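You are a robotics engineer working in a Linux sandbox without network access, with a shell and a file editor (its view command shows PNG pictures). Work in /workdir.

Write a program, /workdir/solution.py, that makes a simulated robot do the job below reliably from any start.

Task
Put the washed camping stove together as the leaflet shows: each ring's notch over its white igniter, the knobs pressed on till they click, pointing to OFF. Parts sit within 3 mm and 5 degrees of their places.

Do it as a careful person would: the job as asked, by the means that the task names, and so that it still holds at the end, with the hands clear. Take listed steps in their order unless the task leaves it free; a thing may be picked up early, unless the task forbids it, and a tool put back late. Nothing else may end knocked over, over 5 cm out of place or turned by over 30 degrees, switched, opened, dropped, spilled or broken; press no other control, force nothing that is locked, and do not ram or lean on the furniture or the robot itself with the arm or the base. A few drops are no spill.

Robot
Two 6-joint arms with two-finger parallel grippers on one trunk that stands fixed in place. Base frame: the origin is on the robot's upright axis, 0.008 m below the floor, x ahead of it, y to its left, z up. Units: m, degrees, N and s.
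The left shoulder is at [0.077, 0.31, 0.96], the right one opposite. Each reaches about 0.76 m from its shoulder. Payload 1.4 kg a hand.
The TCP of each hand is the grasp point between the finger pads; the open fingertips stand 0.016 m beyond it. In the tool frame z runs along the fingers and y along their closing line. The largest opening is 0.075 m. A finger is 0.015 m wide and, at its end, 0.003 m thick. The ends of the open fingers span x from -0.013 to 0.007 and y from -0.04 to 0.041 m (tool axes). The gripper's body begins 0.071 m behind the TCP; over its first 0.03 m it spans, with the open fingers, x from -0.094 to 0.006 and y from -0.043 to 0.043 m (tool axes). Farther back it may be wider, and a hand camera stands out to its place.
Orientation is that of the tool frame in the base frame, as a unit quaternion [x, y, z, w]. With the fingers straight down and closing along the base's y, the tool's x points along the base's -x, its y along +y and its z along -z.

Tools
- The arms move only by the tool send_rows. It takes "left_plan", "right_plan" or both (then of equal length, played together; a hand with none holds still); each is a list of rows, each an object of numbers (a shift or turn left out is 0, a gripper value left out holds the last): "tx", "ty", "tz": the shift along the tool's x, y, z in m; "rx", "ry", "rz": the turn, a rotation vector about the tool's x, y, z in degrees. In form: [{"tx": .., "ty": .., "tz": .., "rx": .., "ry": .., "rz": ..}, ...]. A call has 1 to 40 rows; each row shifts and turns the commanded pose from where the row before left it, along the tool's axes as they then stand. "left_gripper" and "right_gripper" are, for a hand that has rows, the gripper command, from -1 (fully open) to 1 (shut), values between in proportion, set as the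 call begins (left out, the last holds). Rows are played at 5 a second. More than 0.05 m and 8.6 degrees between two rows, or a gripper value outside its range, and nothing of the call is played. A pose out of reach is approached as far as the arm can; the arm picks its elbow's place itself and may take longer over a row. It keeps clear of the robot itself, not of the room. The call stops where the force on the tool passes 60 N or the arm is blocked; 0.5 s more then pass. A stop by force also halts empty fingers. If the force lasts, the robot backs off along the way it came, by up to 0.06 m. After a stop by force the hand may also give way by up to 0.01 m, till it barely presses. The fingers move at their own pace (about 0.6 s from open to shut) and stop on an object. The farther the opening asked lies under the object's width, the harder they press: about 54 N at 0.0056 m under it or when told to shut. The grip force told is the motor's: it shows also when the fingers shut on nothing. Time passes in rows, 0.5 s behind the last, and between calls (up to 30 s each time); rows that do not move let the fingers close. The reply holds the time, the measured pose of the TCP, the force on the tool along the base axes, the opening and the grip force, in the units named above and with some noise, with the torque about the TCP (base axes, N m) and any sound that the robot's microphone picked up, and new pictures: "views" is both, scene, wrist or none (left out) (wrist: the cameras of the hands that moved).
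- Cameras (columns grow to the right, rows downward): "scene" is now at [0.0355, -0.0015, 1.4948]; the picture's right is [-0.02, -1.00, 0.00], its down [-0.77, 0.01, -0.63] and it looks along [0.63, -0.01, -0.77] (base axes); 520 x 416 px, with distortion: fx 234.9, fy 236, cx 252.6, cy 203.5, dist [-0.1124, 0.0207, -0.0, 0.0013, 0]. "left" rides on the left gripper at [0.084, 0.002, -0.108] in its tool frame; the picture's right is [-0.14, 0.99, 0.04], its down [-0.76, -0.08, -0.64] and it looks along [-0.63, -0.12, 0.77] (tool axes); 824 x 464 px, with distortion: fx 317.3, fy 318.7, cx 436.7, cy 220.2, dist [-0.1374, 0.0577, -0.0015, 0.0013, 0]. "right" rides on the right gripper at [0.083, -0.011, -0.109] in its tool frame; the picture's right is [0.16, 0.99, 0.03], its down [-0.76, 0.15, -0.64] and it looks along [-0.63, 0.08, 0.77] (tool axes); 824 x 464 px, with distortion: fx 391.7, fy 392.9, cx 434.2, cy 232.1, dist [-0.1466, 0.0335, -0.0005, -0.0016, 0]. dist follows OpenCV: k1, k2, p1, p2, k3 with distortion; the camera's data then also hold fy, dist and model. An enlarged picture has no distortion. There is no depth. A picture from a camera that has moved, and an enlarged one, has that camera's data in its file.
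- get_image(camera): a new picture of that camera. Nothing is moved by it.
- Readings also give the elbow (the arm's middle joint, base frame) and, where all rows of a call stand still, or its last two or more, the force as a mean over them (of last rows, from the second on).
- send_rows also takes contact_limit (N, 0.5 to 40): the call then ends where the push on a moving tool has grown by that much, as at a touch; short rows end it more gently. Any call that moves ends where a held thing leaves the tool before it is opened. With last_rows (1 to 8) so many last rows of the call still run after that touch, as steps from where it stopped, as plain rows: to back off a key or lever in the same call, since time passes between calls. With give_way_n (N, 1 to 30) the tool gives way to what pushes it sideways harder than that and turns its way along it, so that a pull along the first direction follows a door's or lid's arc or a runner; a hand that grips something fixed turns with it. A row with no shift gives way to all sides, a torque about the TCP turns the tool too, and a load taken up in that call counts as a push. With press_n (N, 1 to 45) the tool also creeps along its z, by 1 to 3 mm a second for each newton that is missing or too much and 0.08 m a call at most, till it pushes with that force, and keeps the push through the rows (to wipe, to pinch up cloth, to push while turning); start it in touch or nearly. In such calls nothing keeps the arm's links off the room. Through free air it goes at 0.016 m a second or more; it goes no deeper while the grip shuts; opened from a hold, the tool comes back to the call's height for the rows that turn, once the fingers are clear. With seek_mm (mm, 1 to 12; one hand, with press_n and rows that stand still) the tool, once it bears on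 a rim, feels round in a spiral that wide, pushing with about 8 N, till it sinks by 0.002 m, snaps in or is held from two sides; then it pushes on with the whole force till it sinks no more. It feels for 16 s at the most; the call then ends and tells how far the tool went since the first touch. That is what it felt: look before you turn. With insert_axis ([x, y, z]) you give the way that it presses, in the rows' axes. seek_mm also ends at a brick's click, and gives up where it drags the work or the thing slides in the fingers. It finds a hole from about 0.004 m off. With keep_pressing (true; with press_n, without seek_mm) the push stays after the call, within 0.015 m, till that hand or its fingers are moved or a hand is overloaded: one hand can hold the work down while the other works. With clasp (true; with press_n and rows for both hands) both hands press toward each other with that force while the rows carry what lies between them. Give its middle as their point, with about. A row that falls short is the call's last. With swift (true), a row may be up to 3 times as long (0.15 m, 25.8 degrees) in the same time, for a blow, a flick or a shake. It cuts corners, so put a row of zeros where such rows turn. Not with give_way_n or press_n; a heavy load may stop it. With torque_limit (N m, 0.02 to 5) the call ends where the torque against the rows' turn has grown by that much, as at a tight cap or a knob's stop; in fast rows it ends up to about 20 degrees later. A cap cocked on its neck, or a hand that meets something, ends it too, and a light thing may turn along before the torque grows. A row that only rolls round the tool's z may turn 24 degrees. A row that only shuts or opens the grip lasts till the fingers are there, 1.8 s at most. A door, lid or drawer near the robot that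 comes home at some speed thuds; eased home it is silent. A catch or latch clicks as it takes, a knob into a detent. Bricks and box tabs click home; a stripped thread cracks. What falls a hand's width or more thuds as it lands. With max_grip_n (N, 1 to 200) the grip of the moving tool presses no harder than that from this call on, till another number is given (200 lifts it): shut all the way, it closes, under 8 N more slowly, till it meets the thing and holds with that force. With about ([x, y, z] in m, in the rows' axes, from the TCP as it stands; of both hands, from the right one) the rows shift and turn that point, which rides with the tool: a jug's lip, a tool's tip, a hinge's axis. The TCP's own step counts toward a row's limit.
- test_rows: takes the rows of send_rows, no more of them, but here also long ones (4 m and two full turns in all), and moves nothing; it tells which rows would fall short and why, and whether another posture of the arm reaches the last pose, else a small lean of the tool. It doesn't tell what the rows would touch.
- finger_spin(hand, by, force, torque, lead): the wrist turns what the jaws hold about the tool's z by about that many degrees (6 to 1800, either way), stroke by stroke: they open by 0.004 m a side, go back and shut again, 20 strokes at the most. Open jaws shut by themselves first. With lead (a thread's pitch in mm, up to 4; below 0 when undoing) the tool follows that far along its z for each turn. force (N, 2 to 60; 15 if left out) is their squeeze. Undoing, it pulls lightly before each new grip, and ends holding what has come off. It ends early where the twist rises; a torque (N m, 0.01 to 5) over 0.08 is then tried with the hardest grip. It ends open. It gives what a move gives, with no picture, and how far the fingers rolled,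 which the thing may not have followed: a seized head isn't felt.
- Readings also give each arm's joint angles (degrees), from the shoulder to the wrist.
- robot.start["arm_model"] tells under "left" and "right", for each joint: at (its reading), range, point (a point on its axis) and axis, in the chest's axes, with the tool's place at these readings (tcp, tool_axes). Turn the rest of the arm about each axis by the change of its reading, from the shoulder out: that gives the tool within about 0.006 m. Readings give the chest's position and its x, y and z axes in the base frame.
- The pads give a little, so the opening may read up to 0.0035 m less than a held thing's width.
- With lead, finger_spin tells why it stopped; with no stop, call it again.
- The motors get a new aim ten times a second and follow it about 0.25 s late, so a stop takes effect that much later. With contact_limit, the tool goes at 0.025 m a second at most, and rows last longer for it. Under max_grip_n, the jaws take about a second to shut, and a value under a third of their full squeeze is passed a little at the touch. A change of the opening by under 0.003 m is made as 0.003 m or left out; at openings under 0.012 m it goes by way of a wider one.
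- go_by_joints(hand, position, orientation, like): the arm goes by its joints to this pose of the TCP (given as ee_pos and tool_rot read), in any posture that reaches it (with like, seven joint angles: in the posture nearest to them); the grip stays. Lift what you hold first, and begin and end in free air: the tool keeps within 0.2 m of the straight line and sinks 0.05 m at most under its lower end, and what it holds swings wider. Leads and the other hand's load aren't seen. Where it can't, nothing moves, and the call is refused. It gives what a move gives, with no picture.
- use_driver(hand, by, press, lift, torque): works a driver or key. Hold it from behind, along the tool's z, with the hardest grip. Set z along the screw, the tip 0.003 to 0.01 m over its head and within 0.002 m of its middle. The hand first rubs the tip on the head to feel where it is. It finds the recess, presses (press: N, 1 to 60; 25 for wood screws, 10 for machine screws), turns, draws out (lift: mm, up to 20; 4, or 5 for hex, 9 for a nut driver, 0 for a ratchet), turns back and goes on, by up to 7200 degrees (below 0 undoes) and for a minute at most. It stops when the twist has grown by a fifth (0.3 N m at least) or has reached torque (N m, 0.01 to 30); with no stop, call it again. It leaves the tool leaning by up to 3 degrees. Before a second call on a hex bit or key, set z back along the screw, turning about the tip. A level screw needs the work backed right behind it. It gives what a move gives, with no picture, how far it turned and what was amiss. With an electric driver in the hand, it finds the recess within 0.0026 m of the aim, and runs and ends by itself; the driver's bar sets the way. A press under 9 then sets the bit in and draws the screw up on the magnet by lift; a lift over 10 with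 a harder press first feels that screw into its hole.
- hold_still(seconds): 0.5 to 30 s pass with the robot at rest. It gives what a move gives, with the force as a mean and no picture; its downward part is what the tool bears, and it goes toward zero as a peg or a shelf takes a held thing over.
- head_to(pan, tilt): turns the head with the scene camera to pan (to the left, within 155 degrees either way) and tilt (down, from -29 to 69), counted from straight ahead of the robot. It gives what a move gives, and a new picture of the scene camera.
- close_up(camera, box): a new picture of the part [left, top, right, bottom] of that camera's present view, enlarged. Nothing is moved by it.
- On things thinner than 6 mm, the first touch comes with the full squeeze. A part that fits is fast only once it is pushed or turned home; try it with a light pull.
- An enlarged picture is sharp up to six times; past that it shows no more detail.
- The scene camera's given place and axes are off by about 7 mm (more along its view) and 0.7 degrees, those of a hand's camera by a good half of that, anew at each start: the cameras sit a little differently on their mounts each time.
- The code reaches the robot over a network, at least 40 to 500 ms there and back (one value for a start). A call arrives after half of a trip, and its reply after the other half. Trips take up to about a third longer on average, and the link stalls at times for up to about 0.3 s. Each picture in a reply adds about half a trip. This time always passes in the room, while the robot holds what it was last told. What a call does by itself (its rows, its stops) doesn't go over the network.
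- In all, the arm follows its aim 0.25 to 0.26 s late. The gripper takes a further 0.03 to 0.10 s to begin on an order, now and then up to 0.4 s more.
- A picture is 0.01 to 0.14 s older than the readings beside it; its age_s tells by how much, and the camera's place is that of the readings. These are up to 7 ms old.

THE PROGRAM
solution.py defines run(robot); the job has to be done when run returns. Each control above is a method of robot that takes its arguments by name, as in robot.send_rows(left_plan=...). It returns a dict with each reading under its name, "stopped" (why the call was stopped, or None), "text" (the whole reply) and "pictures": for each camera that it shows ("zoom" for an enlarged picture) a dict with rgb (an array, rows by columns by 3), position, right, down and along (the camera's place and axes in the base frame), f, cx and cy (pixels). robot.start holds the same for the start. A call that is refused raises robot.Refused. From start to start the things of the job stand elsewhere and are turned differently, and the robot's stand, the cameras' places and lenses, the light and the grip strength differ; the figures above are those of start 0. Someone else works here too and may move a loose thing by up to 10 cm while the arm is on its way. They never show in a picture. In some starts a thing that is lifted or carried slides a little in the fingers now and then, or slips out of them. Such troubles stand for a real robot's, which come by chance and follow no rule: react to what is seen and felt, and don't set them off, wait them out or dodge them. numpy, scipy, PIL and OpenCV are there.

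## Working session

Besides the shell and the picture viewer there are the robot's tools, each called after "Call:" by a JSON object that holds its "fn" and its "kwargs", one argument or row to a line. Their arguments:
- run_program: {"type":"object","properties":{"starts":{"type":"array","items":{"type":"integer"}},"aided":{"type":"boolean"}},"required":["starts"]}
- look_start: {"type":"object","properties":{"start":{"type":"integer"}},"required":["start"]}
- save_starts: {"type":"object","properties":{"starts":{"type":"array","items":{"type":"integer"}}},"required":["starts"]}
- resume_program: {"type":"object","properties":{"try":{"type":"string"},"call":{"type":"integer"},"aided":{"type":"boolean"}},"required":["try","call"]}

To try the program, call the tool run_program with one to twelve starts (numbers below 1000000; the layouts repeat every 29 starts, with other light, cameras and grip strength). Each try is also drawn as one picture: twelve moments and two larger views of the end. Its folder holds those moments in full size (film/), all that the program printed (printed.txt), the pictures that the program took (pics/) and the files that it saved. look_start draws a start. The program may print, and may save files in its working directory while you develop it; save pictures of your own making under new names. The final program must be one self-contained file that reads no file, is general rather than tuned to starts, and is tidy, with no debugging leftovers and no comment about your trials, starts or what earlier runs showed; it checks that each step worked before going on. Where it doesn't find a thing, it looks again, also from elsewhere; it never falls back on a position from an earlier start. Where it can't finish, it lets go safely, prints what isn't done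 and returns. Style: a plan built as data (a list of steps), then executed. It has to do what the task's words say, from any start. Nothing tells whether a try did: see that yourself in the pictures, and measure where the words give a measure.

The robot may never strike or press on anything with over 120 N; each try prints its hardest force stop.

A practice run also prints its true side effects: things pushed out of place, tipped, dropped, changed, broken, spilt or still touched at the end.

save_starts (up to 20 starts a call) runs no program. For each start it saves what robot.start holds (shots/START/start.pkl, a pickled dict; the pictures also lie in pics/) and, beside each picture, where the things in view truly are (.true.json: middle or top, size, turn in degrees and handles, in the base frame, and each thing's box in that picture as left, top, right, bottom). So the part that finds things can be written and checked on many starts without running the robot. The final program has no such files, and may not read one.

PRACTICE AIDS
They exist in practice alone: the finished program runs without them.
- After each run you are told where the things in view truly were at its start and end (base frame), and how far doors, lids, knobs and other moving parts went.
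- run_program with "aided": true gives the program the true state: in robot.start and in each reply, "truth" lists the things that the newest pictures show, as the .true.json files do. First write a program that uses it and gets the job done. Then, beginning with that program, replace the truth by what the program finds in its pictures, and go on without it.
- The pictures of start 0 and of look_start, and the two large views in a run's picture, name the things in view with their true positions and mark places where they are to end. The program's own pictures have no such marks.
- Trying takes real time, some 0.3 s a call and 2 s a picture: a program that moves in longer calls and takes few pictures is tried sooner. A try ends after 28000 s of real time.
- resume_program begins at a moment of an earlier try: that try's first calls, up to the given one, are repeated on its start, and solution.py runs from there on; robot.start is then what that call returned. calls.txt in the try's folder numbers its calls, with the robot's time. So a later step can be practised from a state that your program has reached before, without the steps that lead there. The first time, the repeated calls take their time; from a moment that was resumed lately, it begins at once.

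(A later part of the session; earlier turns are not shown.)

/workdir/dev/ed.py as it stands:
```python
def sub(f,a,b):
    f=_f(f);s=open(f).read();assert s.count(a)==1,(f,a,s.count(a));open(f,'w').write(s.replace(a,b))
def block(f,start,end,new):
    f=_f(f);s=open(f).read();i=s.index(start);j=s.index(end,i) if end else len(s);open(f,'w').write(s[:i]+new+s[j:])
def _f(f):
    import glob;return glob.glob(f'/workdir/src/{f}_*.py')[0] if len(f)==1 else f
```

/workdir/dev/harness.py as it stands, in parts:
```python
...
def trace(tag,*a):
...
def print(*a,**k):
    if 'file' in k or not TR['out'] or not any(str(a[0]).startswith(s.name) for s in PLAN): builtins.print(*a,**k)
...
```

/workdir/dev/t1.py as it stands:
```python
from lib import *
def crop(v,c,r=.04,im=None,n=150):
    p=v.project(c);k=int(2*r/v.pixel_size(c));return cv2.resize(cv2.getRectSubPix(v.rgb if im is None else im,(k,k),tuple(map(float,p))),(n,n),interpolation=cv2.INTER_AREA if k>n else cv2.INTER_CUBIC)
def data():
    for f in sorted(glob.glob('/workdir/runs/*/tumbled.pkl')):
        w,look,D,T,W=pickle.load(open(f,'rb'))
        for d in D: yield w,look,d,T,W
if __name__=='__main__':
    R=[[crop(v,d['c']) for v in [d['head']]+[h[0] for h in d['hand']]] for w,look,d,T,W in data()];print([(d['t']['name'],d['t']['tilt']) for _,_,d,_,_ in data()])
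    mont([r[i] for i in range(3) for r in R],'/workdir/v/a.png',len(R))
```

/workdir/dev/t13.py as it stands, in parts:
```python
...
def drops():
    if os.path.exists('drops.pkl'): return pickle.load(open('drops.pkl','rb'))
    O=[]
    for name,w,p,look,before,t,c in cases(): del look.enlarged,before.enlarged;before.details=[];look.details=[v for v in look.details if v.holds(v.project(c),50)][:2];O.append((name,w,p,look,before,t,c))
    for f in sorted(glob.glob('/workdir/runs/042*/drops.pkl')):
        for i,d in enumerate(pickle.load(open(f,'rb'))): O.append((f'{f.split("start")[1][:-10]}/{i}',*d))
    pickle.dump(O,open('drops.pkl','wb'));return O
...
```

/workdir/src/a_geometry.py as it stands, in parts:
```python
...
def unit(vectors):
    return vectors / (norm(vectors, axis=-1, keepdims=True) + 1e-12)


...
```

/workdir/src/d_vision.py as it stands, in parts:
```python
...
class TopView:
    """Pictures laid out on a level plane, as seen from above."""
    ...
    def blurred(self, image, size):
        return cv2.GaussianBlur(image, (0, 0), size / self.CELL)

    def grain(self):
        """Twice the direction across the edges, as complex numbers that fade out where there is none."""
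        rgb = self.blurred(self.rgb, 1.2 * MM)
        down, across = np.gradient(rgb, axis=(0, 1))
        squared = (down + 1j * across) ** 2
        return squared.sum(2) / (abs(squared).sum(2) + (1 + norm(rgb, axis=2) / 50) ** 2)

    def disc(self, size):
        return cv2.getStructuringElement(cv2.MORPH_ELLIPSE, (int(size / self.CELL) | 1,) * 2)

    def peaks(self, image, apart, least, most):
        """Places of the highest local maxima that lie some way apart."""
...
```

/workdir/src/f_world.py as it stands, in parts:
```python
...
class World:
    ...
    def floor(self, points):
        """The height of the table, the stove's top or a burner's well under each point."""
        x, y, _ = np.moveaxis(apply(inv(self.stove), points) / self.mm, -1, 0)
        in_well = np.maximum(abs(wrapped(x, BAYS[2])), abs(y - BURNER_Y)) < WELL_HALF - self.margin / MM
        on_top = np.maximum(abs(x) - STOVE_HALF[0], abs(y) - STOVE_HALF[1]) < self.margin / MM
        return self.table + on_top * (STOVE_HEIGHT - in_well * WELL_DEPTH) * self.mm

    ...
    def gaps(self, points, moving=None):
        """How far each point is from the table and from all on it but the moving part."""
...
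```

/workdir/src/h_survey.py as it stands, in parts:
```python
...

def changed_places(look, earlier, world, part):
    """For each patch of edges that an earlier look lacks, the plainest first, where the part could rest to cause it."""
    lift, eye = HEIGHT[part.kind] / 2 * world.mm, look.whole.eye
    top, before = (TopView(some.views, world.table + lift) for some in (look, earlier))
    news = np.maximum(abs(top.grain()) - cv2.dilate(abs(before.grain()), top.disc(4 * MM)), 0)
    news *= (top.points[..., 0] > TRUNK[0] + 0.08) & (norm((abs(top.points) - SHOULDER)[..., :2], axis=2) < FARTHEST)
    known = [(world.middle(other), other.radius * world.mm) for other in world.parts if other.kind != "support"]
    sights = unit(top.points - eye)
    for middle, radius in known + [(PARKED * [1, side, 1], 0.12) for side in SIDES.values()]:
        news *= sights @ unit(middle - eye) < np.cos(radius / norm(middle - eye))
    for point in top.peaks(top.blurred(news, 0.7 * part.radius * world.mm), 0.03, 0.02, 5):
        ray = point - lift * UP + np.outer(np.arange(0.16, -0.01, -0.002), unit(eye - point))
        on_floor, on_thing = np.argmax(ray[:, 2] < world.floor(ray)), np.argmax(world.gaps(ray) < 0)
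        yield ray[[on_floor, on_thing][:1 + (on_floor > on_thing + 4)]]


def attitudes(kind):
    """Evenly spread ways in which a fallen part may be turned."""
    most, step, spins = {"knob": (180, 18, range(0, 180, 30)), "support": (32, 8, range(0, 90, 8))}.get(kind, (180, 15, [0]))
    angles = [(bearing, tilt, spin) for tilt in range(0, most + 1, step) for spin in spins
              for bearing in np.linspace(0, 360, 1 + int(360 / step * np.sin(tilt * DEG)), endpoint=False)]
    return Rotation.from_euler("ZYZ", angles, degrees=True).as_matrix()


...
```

View /workdir/v/a.png

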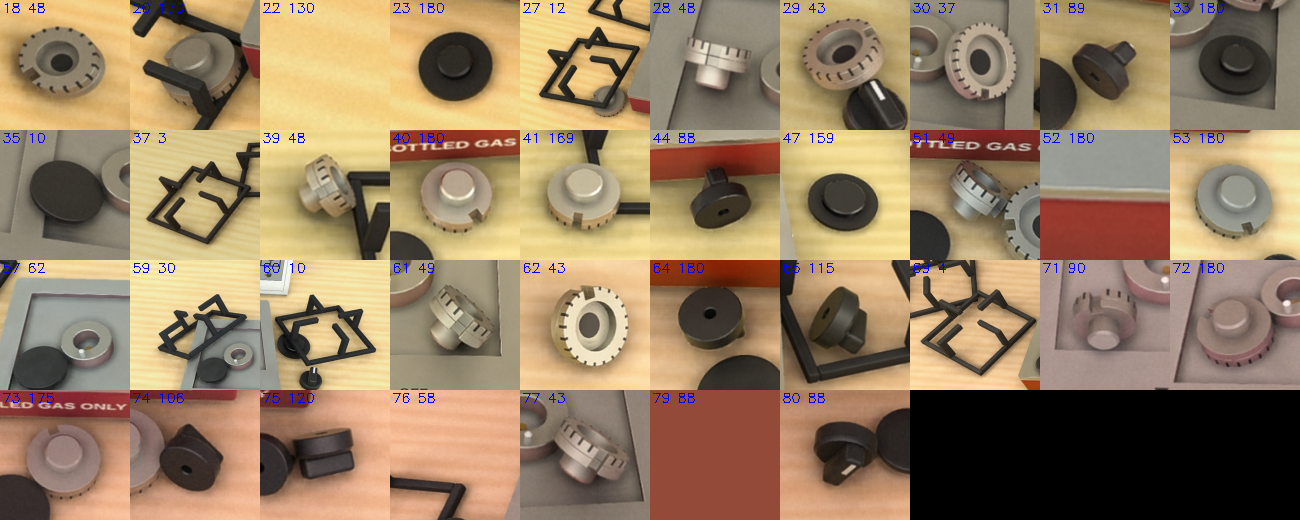

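```bash
cd /workdir/dev && cat > e.py <<'EOF'
from ed import *
block('h','def changed_places(','def attitudes(','''def changed_places(look, earlier, world, part):
    """For each thing that has appeared since an earlier look, the plainest first, where the part could rest to be it."""
    lift, eye = HEIGHT[part.kind] / 2 * world.mm, look.whole.eye
    top, before = (TopView(some.views, world.table + lift) for some in (look, earlier))
    now, then = (top.blurred(view.rgb, 1.2 * MM) for view in (top, before))
    change = norm(now - now.clip(cv2.erode(then, None), cv2.dilate(then, None)), axis=2) / (norm(then, axis=2) + 60)
    news = abs(top.grain()) * cv2.dilate((change > 0.06).astype(np.float32), top.disc(5 * MM)) * before.known
    news *= (top.points[..., 0] > TRUNK[0] + 0.08) & (norm((abs(top.points) - SHOULDER)[..., :2], axis=2) < FARTHEST)
    known = [(world.middle(other), other.radius * world.mm) for other in world.parts if other.kind != "support"]
    sights = unit(top.points - eye)
    for middle, radius in known + [(PARKED * [1, side, 1], 0.12) for side in SIDES.values()]:
        news *= sights @ unit(middle - eye) < np.cos(radius / norm(middle - eye))
    for point in top.peaks(top.blurred(news, 0.8 * part.radius * world.mm), 0.04, 0.04, 4):
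        trace("news", point, top.at(top.blurred(news, 0.8 * part.radius * world.mm), point[None]))  #DEV
        ray = point - lift * UP + np.outer(np.arange(0.16, -0.01, -0.002), unit(eye - point))
        on_floor, on_thing = np.argmax(ray[:, 2] < world.floor(ray)), np.argmax(world.gaps(ray) < 0)
        yield ray[[on_floor, on_thing][:1 + (on_floor > on_thing + 4)]]


''')
EOF
python e.py; cat > t14.py <<'EOF'
from t13 import *
R=[]
lib.trace=lambda tag,*a:R.append((tag,*a))
for i,(name,w,p,look,before,t,c) in enumerate(drops()):
    R.clear();P=list(changed_places(look,before,w,p));e=look.whole.eye
    print(i,p.kind[0],t['tilt'],'|',*[f"{float(r[2][0]):.2f}@{norm(unit(r[1]-e)-unit(c-e))*norm(c-e)*1e3:.0f}"+(f"(dz {abs(q[:,2]+HEIGHT[p.kind]/2*w.mm-c[2]).min()*1e3:.0f})" if k==0 and abs(q[:,2]+HEIGHT[p.kind]/2*w.mm-c[2]).min()>.011 else '') for k,(r,q) in enumerate(zip(R,P))],end=' ;  ')
EOF
python t14.py
```

```text
0 r 180 | 0.61@6 0.17@79 0.06@411 ;  1 c 0 | 0.46@14 0.18@192 0.06@137 ;  2 c 173 | 0.52@3 0.16@244 0.06@74 ;  3 r 0 | 0.65@1 0.17@189 ;  4 r 47 | 0.69@4 0.27@181 ;  5 r 170 | 0.48@11 0.20@126 ;  6 c 0 | 0.42@13 0.17@174 0.06@120 ;  7 c 0 | 0.42@11 0.15@255 ;  8 k 5 | 0.70@7 0.18@130 ;  9 r 170 | 0.43@14 0.19@473 ;  10 r 48 | 0.74@6 0.19@90 ;  11 r 0 | 0.61@1 0.21@99 0.19@93 ;  12 r 90 | 0.57@5 0.20@80 ;  13 r 90 | 0.68@335 0.61@2 0.21@109 0.18@111 ;  14 r 0 | 0.59@5 ;  15 r 60 | 0.59@3 0.18@172 ;  16 r 47 | 0.70@7 0.27@289 ;  17 r 0 | 0.61@4 ;  18 r 48 | 0.68@8 0.48@82 0.18@148 ;  19 r 0 | 0.57@3 0.19@324 ;  20 r 170 | 0.59@3 0.43@97 ;  21 k 0 | 0.73@6 0.17@84 ;  22 k 130 | 0.25@1041(dz 740) ;  23 c 180 | 0.51@3 ;  24 c 0 | 0.42@14 0.16@325 ;  25 c 0 | 0.36@12 0.14@114 ;  26 s 0 | 0.35@10 ;  27 s 12 | 0.42@9(dz 14) ;  28 r 48 | 0.66@5 0.36@250 ;  29 r 43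 | 0.57@8 0.29@81 0.19@223 ;  30 r 37 | 0.58@7 0.17@219 ;  31 k 89 | 0.62@4 0.19@105 ;  32 k 0 | 0.66@3 0.18@150 ;  33 c 180 | 0.50@65 0.34@12 0.17@234 ;  34 c 0 | 0.41@12 0.20@234 ;  35 c 10 | 0.38@17 0.20@308 ;  36 s 0 | 0.41@11 ;  37 s 3 | 0.45@10 ;  38 s 0 | 0.39@4 ;  39 r 48 | 0.65@5 0.23@192 ;  40 r 180 | 0.59@7 ;  41 r 169 | 0.55@10 0.20@112 ;  42 k 0 | 0.71@7 ;  43 k 0 | 0.72@3 ;  44 k 88 | 0.73@9 0.19@109 ;  45 c 0 | 0.37@10 0.16@190 ;  46 c 0 | 0.43@4 0.32@102 0.21@88 ;  47 c 159 | 0.46@9 0.43@108 0.17@173 ;  48 s 0 | 0.43@102 ;  49 s 0 | 0.45@259(dz 50) 0.23@16 ;  50 s 0 | 0.50@156 ;  51 r 49 | 0.70@7 0.19@147 ;  52 r 180 | 0.23@821(dz 740) 0.16@416 ;  53 r 180 | 0.47@129 0.45@73 0.43@16 0.35@69 ;  54 k 0 | 0.67@8 0.17@189 ;  55 k 0 | 0.66@4 0.19@87 ;  56 c 0 | 0.62@177 0.57@99 0.43@7 0.12@217 ;  57 c 62 | 0.45@41(dz 200) 0.14@191 ;  58 c 0 | 0.47@177 0.14@5 ;  59 s 30 | 0.38@4(dz 27) ;  60 s 10 | 0.43@10(dz 14) ;  61 r 49 | 0.66@2 0.17@225 ;  62 r 43 | 0.62@2 ;  63 k 0 | 0.71@6 0.17@81 ;  64 k 180 | 0.59@18 0.17@120 ;  65 k 115 | 0.67@5 0.20@121 ;  66 c 0 | 0.42@11 ;  67 c 0 | 0.45@16 0.20@225 ;  68 c 0 | 0.30@17 0.13@199 ;  69 s 4 | 0.47@27 ;  70 s 0 | 0.43@17 0.28@296 0.20@369 0.13@558 ;  71 r 90 | 0.58@3 0.18@198 ;  72 r 180 | 0.54@8 0.16@226 0.08@174 ;  73 r 175 | 0.48@12 0.18@320 ;  74 k 106 | 0.59@5 0.16@124 ;  75 k 120 | 0.65@3 0.21@70 ;  76 k 58 | 0.66@60(dz 208) 0.20@141 ;  77 r 43 | 0.62@4 0.19@205 ;  78 r 0 | 0.55@2 ;  79 k 88 | 0.16@1886(dz 734) ;  80 k 88 | 0.69@5 0.18@290 ;  81 k 0 | 0.65@3 0.18@170 ;  82 c 0 | 0.44@12 0.25@266 ;  83 c 0 | 0.38@5 ;  
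```

```bash
cd /workdir && wc -l src/* && cat src/h_survey.py
```

```text
     6 src/_doc.txt
    97 src/a_geometry.py
    98 src/b_shape.py
   118 src/c_models.py
   243 src/d_vision.py
   116 src/e_kinematics.py
   165 src/f_world.py
   324 src/g_planning.py
   279 src/h_survey.py
   176 src/i_arm.py
   492 src/j_job.py
  2114 total
# ---------------------------------------------------------------- looking over the table

CONVINCING = 0.62        # the least quality of a fit that is believed
FINE = np.array([2.5, 1.2, 0.8, 0.8]) * MM
NEAR_YAWS = {"ring": range(-6, 7, 2), "cap": [0], "knob": [-10, 0, 10], "support": [-3, 0, 3]}
EVERY_YAW = {"ring": range(0, 360, 2), "cap": [0], "knob": range(0, 360, 10), "support": range(-45, 45, 3)}
# How high the outlines of a part lie that show from above, and how far inside its radius.
OUTLINES = {"support": (4, [-1, 8]), "cap": (7, [-1]), "knob": (5, [-2]), "ring": (22, [0, 8, 15])}


def take_picture(robot, camera, box=None):
    if box is None:
        return View(robot.get_image(camera=camera)["pictures"][camera])
    return View(robot.close_up(camera=camera, box=[int(edge) for edge in box])["pictures"]["zoom"])


def spun(pose, degrees):
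    return pose @ upright((0, 0, 0), np.asarray(degrees) * DEG)


class Look:
    """What a camera sees from one place: a whole picture, and enlarged ones as they are needed."""

    def __init__(self, camera):
        self.camera = camera
        self.whole = camera.picture()
        self.tiles, self.details = [], []

    def enlarged(self, pixel, zoom):
        size = np.round(self.whole.size / zoom)
        corner = np.round(np.clip(pixel - size / 2, 0, self.whole.size - size))
        return self.camera.picture(np.r_[corner, corner + size])

    @property
    def views(self):
        return [self.whole, *self.tiles]

    def best_view(self, point):
        """The tile that has the point farthest from its border, else the whole picture."""
        def room(view):
            pixel = view.project(point)
            return 20 if view is self.whole else min(*pixel, *(view.size - pixel))
        return max(self.views, key=room)

    def detail(self, point, radius):
        """A picture that shows a ball round the point as sharply as is of use."""
        for view in self.details:
            if view.holds(view.project(point), radius / view.pixel_size(point)):
                return view
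        pixel = self.whole.pixel_size(point)
        zoom = min(self.whole.size[1] * pixel / (2 * radius), pixel / (0.1 * MM), 6)
        if zoom < 1.3:
            return self.whole
        self.details.append(self.enlarged(self.whole.project(point), zoom))
        return self.details[-1]


class Head:
    """The scene camera."""

    def __init__(self, robot):
        self.robot, self.aim = robot, None
        self.tilt_error, self.eye = np.eye(4), None

    def picture(self, box=None):
        view = take_picture(self.robot, "scene", box)
        view.pose = view.told @ self.tilt_error
        return view

    def look(self, aim, height):
        """A look with three tiles along the band of the table that the arms can reach."""
        if aim != self.aim:
            self.robot.head_to(pan=aim[0], tilt=aim[1])
            self.aim = aim
        look = Look(self)
        row = look.whole.project(apply(upright((0, 0, height), aim[0] * DEG), (0.52, 0, 0)))[1]
        look.tiles = [look.enlarged((column, row), 2.7) for column in np.linspace(0, look.whole.size[0], 3)]
        return look


def find_stove(look, height):
    """The world with just the stove in it, if the head's look shows it."""
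    spread, found = [0.02] * 3 + [0.02, 0.02, 0.1], []
    for pose, scale in stove_guesses(look.views, height):
        for sizes in itertools.permutations(RING_RADIUS):
            result = fit(look.tiles, shape_of("stove", sizes, scale), pose, spread, np.array([6, 4, 2, 2]) * MM)
            found.append((result.share * (result.count > 120), World(result.pose, scale, sizes)))
        if max(share for share, _ in found) > 0.8:
            break
    share, world = max(found, key=lambda pair: pair[0], default=(0, None))
    trace("found", share, world and world.sizes, result)  #DEV
    if share < 0.6:
        return None
    views = [look.detail(world.on_stove(x, 0, 0)[:3, 3], 0.17) for x in (-120, 120)]
    world.stove = fit(views, world.shape(), world.stove, spread, np.array([3, 2, 1]) * MM).pose
    return world


def follow_stove(look, world):
    """Keep up with the stove if it has slid over the table; tells whether the head's look shows it."""
    def fit_from(pose):
        return fit(look.tiles, world.shape(), pose, [0.02, 0.02, 1e-5, 1e-5, 1e-5, 0.1],
                   np.array([6, 4, 2, 2]) * MM, world.screens())

    best = fit_from(world.stove)
    if best.share < 0.75:
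        fits = [fit_from(pose) for pose, _ in stove_guesses(look.views, world.stove[2, 3])]
        best = max(fits + [best], key=lambda result: result.count)
    trace("follow", best, offset(world.stove, best.pose))  #DEV
    if best.share > 0.5 and distance(world.stove, best.pose) > 1.2 * MM:
        world.move_stove(best.pose)
    return best.share > 0.5


def likely_places(views, world, part):
    """Where edges of any colour follow the part's outline, on the table and on the stove; then its seats."""
    height, insets = OUTLINES[part.kind]
    for floor in (world.table, world.stove[2, 3]):
        top = TopView(views, floor + height * world.mm)
        grain, scores = top.grain(), []
        reach = int(1.6 * part.radius * world.mm / top.CELL)
        cells = np.dstack(np.indices([2 * reach + 1] * 2)) - reach
        squares = (abs(cells @ rotation(UP * yaw * DEG)[:2, :2]).max(2) for yaw in range(0, 90, 4))
        for radii in squares if part.kind == "support" else [norm(cells, axis=2)]:
            weights = sum(np.exp(-((radii * top.CELL / world.mm - part.radius + inset) / 1.5) ** 2) for inset in insets)
            pattern = (np.dstack(np.gradient(radii)) @ [1, 1j]) ** 2 * weights / weights.sum()
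            scores.append(correlate(grain, pattern.astype(np.complex64), "same", "fft").real)
        points = top.peaks(top.blurred(np.max(scores, 0), 3 * MM), 0.03, 0.18, 24)
        places = [upright([*point[:2], world.floor(point)]) for point in points]
        yield from [place for place in places if abs(place[2, 3] - floor) < 0.01 and world.is_free(place)][:8]
    yield from (world.seat(part.kind, bay) for bay in world.empty_bays(part.kind))


def notch_bearing(view, ring, pose, mm, screens):
    """How many degrees round from a ring's -y its plain top face looks cut."""
    rims = np.vstack([level(circle(ring.radius - inset, 360), RING_TOP) for inset in (3.2, 4.2, 5.2)])
    points = apply(spun(pose, -90), rims * mm)
    colours = sample(view.rgb, view.project(points).reshape(3, 360, 2)).astype(float)
    usual = median_filter(colours, (1, 61, 1), mode="wrap")
    odd = np.minimum(norm(colours - usual, axis=2) / (norm(usual, axis=2) + 30), 0.2)
    odd *= in_sight(points, view.eye, screens).reshape(3, 360)
    return wrapped(uniform_filter1d(odd.mean(0), round(NOTCH / (ring.radius - 4.2) / DEG), mode="wrap").argmax(), 360)


def best_of(fits):
    return max(fits, key=lambda result: result.quality, default=Fit(np.eye(4)))


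def contour_fits(world, view, part, poses, reach, screens, keep=1):
    """Fits of a part's outlines and creases, begun from those of the poses that match best within some reach."""
    shape, step = world.shape(part).untoned(), max(reach / 7, 1.5 * MM)
    return [fit([view], shape, pose, [5 * MM, 5 * MM, 2 * MM] + [10 * DEG] * 3, np.r_[2 * step, FINE], screens,
                frame(origin=world.middle(replace(part, pose=pose))))
            for _, pose in match(view, shape, poses, shifts(reach, step), step / 2.2, screens, keep)[:16]]


def either_side_up(world, view, part, pose, screens):
    """A cap has much the same outline either side up: it lies upside down if its spigot shows."""
    if part.kind != "cap":
        return pose
    poses = sorted([pose, pose @ frame(rotation((0, np.pi, 0)), 2 * WAIST["cap"] * world.mm * UP)], key=tilt_of)
    plain, spigot = (fit([view], world.shape(part).untoned(), guess, [2 * MM, 2 * MM, 0.3 * MM, 0.01, 0.01, 1e-5],
                         FINE[1:], screens).quality for guess in poses)
    trace("side", plain, spigot)  #DEV
    return poses[int(spigot > 0.7 * plain)]


def examine(world, view, part, guess, reach, yaws=NEAR_YAWS, rise=0.0, tilt=0.0, screens=()):
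    """The best fit of a part that may be off a guess by some reach, rise and tilt, and turned by any of the yaws."""
    shape, screens = world.shape(part), [*screens, *world.screens(part)]
    if replace(part, pose=guess).is_tumbled:
        best = best_of(contour_fits(world, view, part, guess[None], reach, screens, keep=5))
        return replace(best, pose=either_side_up(world, view, part, best.pose, screens))
    step = max(reach / 6, 1.3 * view.pixel_size(guess[:3, 3]))
    spread = [5 * MM] * 2 + [rise + 0.3 * MM] + [tilt + 0.2 * DEG] * 2 + [1e-5 if part.kind == "cap" else 10 * DEG]

    def fit_from(pose):
        return fit([view], shape, pose, spread, FINE[part.kind == "ring":], screens, about=pose)

    tilts = frame(rotation(grid(tilt, 2 * step / (part.radius * world.mm), np.eye(3)[:2])))
    poses = (spun(guess, yaws[part.kind])[:, None] @ tilts).reshape(-1, 4, 4)
    moves = (shifts(reach, step)[:, None] @ shifts(rise, step, [UP])).reshape(-1, 4, 4)
    best = best_of(fit_from(pose) for _, pose in match(view, shape, poses, moves, step / 2.6, screens, keep=2)[:5])
    if part.kind == "ring" and best.quality > 0.4:
        bearing = notch_bearing(view, part, best.pose, world.mm, screens)
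        if abs(bearing) > 7:
            turned = best_of(map(fit_from, spun(best.pose, [bearing - 2, bearing + 2])))
            trace("notch", bearing, best, turned)  #DEV
            best = turned if turned.quality > best.quality - 0.05 else best
    return best


def examine_held(world, view, part, fingers, lead):
    """The fit of a part in the fingers; one that has slid or swivelled there must be better by some lead."""
    shape = world.shape(part).untoned() if part.is_tumbled else world.shape(part)
    screens = [fingers, *world.screens(part)]
    pads = fingers[1] @ frame(origin=(0, 0, 0.01))

    def fit_from(pose):
        return fit([view], shape, pose, [1 * MM, 0.5 * MM, 1 * MM, 1 * DEG, 3 * DEG, 1 * DEG], FINE, screens, pads)

    unmoved = fit_from(part.pose)
    if unmoved.quality + lead > 0.95:
        return unmoved
    swivels = pads @ frame(rotation(grid(40 * DEG, 2 * DEG, np.eye(3)[1:2]))) @ inv(pads) @ part.pose
    matches = match(view, shape, swivels, shifts(12 * MM, 1.5 * MM, pads[:3, [0, 2]].T), 0.6 * MM, screens)
    nearby = sorted(matches, key=lambda pair: 2.5 * distance(part.pose, pair[1]) - pair[0])
    fits = [fit_from(pose) for _, pose in nearby[:6] + matches[:3]]
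    better = [result for result in fits if result.quality > unmoved.quality + lead and result.count > unmoved.count]
    return max(better, key=lambda result: result.quality - 2.5 * distance(part.pose, result.pose), default=unmoved)


def turn_under_cap(world, view, ring, fingers):
    """How far a ring is turned on its burner, as told by the slots that peep out under the cap; 0 if none do."""
    slimmer = frame(np.diag([0.9, 0.9, 1]), 1 * MM * UP)
    parts = [replace(part, pose=part.pose @ slimmer) if part.kind == "cap" else part for part in world.parts]
    result = examine(replace(world, parts=parts), view, ring, ring.pose, 2 * MM, rise=1 * MM, screens=[fingers])
    return yaw_of(inv(world.stove) @ result.pose) * (result.quality > 0.4)


def find_standing(look, world, part, screens=()):
    """The pose of a part that a look shows level on the table or the stove, else None."""
    for place in likely_places(look.views, world, part):
        view = look.detail(place[:3, 3], 1.9 * part.radius * world.mm)
        result = examine(world, view, part, place, 10 * MM, EVERY_YAW, screens=screens)
        trace("lead", str(part), place[:3, 3], result)  #DEV
        if result.quality > CONVINCING:
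            return either_side_up(world, view, part, result.pose, [*screens, *world.screens(part)])
    return None


def changed_places(look, earlier, world, part):
    """For each thing that has appeared since an earlier look, the plainest first, where the part could rest to be it."""
    lift, eye = HEIGHT[part.kind] / 2 * world.mm, look.whole.eye
    top, before = (TopView(some.views, world.table + lift) for some in (look, earlier))
    now, then = (top.blurred(view.rgb, 1.2 * MM) for view in (top, before))
    change = norm(now - now.clip(cv2.erode(then, None), cv2.dilate(then, None)), axis=2) / (norm(then, axis=2) + 60)
    news = abs(top.grain()) * cv2.dilate((change > 0.06).astype(np.float32), top.disc(5 * MM)) * before.known
    news *= (top.points[..., 0] > TRUNK[0] + 0.08) & (norm((abs(top.points) - SHOULDER)[..., :2], axis=2) < FARTHEST)
    known = [(world.middle(other), other.radius * world.mm) for other in world.parts if other.kind != "support"]
    sights = unit(top.points - eye)
    for middle, radius in known + [(PARKED * [1, side, 1], 0.12) for side in SIDES.values()]:
        news *= sights @ unit(middle - eye) < np.cos(radius / norm(middle - eye))
    for point in top.peaks(top.blurred(news, 0.8 * part.radius * world.mm), 0.04, 0.04, 4):
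        trace("news", point, top.at(top.blurred(news, 0.8 * part.radius * world.mm), point[None]))  #DEV
        ray = point - lift * UP + np.outer(np.arange(0.16, -0.01, -0.002), unit(eye - point))
        on_floor, on_thing = np.argmax(ray[:, 2] < world.floor(ray)), np.argmax(world.gaps(ray) < 0)
        yield ray[[on_floor, on_thing][:1 + (on_floor > on_thing + 4)]]


def attitudes(kind):
    """Evenly spread ways in which a fallen part may be turned."""
    most, step, spins = {"knob": (180, 18, range(0, 180, 30)), "support": (32, 8, range(0, 90, 8))}.get(kind, (180, 15, [0]))
    angles = [(bearing, tilt, spin) for tilt in range(0, most + 1, step) for spin in spins
              for bearing in np.linspace(0, 360, 1 + int(360 / step * np.sin(tilt * DEG)), endpoint=False)]
    return Rotation.from_euler("ZYZ", angles, degrees=True).as_matrix()


def find_fallen(look, earlier, world, part):
    """The pose of a part that has come to lie anyhow since an earlier look from the same place, else None."""
    def merit(result):
        is_steady = any(abs(tilt_of(result.pose) / DEG - tilt) < 5 for tilt in LYING.get(part.kind, [0]))
        return result.quality + 0.1 * is_steady - 4 * result.pose[2, 3]

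    def fits_at(place):
        view = look.detail(place + half * UP, 1.9 * part.radius * world.mm)
        poses = frame(axes, place + half * (UP - axes[:, :, 2]))
        sunk = place[2] - apply(poses, part.hull * world.mm)[..., 2].min(1)
        poses = frame(origin=np.outer(sunk, (view.eye - place) / (view.eye - place)[2])) @ poses
        results = contour_fits(world, view, part, poses, (7 + part.radius / 3) * MM, screens)
        trace("fallen", str(part), place, *[f"{r.quality:.2f}/{r.count}/{tilt_of(r.pose) / DEG:.0f}" for r in sorted(results, key=merit)[::-1][:5]])  #DEV
        return [(result, view) for result in results if result.quality > CONVINCING and result.count > 30]

    axes, half, screens = attitudes(part.kind), HEIGHT[part.kind] / 2 * world.mm, world.screens(part)
    for places in changed_places(look, earlier, world, part):
        if fits := [pair for place in places for pair in fits_at(place)]:
            result, view = max(fits, key=lambda pair: merit(pair[0]))
            return either_side_up(world, view, part, result.pose, screens)
    return None
```

```bash
cd /workdir && cat dev/t13.py && echo ------- && cat dev/t14.py && echo ------ && cat dev/t12.py && echo ----- && cat dev/ed.py
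```

```text
from t12 import *
def drops():
    if os.path.exists('drops.pkl'): return pickle.load(open('drops.pkl','rb'))
    O=[]
    for name,w,p,look,before,t,c in cases(): del look.enlarged,before.enlarged;before.details=[];look.details=[v for v in look.details if v.holds(v.project(c),50)][:2];O.append((name,w,p,look,before,t,c))
    for f in sorted(glob.glob('/workdir/runs/042*/drops.pkl')):
        for i,d in enumerate(pickle.load(open(f,'rb'))): O.append((f'{f.split("start")[1][:-10]}/{i}',*d))
    pickle.dump(O,open('drops.pkl','wb'));return O
def fix(look):
    def detail(point,radius):
        V=[v for v in look.details if v.holds(v.project(point),.55*radius/v.pixel_size(point))];return V[0] if V else look.best_view(point)
    look.detail=detail
def free(*looks):
    for k in looks:
        for v in k.views+getattr(k,'details',[]): v.cache={}
if __name__=='__main__':
    ims=[]
    for i,(name,w,p,look,before,t,c) in enumerate(drops()):
        fix(look)
        if t['tilt']>2 and name[0]!='0':
            im=crop(look.detail(c,.04),c,max(.04,p.radius*.0018),n=130).copy();cv2.putText(im,f"{i} {t['tilt']}",(2,12),0,.45,(0,0,255));ims.append(im)
    print(i,len(ims));mont(ims,'/workdir/v/a.png',10)
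-------
from t13 import *
R=[]
lib.trace=lambda tag,*a:R.append((tag,*a))
for i,(name,w,p,look,before,t,c) in enumerate(drops()):
    R.clear();P=list(changed_places(look,before,w,p));e=look.whole.eye
    print(i,p.kind[0],t['tilt'],'|',*[f"{float(r[2][0]):.2f}@{norm(unit(r[1]-e)-unit(c-e))*norm(c-e)*1e3:.0f}"+(f"(dz {abs(q[:,2]+HEIGHT[p.kind]/2*w.mm-c[2]).min()*1e3:.0f})" if k==0 and abs(q[:,2]+HEIGHT[p.kind]/2*w.mm-c[2]).min()>.011 else '') for k,(r,q) in enumerate(zip(R,P))],end=' ;  ')
------
from t1 import *
import lib,re
def cases(pats=('040','041')):
    for d in sorted(sum([glob.glob(f'/workdir/runs/{p}*') for p in pats],[])):
        run=os.path.basename(d);T=open(d+'/trace.txt').read();L=pickle.load(open(d+'/log.pkl','rb'))
        for m in re.finditer(r'(?m)^(\d+) SETBACK INJECTED',T):
            n=int(m[1]);j=state(run,n);p=j.arms[0].load or j.arms[1].load;w=j.world
            q=min([q for q in w.parts if str(q)==str(p)],key=lambda q:distance(q.pose,p.pose));w.parts=[x for x in w.parts if x is not q and not x.is_tumbled]
            k=next(i for i in range(n,len(L)) if L[i][0]=='get_image' and L[i][1]['camera']=='scene')
            look=head_look(run,k,j);before=head_look(run,n,j);tr=L[k][2]['truth'];W=TR['W']
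            C=[(t,apply(w.stove@inv(W),t['centre'])) for t in tr if t['name'].split()[-1]==p.kind and (not p.size or t['name'].startswith(p.size))]
            if not C: continue
            t,c=max(C,key=lambda x:min([norm(x[1]-w.middle(o)) for o in w.parts if o.kind==p.kind]+[9]))
            yield f'{run[:3]}/{run[9:]}/{n}',w,p,look,before,t,c
if __name__=='__main__':
  ims=[[],[],[]]
  for name,w,p,look,before,t,c in cases():
    if p.kind!='ring' or t['tilt']<10: continue
    print(name,p,t['tilt'],(apply(inv(w.stove),c)/w.mm).round())
    V=[v for v in look.details if v.holds(v.project(c),40)];a=look.best_view(c);b=before.views[look.views.index(a)]
    D=np.clip(128+2*(a.rgb.astype(float)-b.rgb),0,255).astype(np.uint8)
    ims[0].append(crop(V[0] if V else a,c,.05,n=150));ims[1].append(crop(a,c,.05,im=D,n=150))
  print(t)
  mont(ims[0]+ims[1],'/workdir/v/a.png',len(ims[0]))
  cv2.imwrite('/workdir/v/b.png',np.hstack([np.clip(128+3*(a.rgb.astype(float)-b.rgb),0,255).astype(np.uint8) for a,b in zip(look.tiles,before.tiles)])[...,::-1])
-----
def sub(f,a,b):
    f=_f(f);s=open(f).read();assert s.count(a)==1,(f,a,s.count(a));open(f,'w').write(s.replace(a,b))
def block(f,start,end,new):
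    f=_f(f);s=open(f).read();i=s.index(start);j=s.index(end,i) if end else len(s);open(f,'w').write(s[:i]+new+s[j:])
def _f(f):
    import glob;return glob.glob(f'/workdir/src/{f}_*.py')[0] if len(f)==1 else f
```

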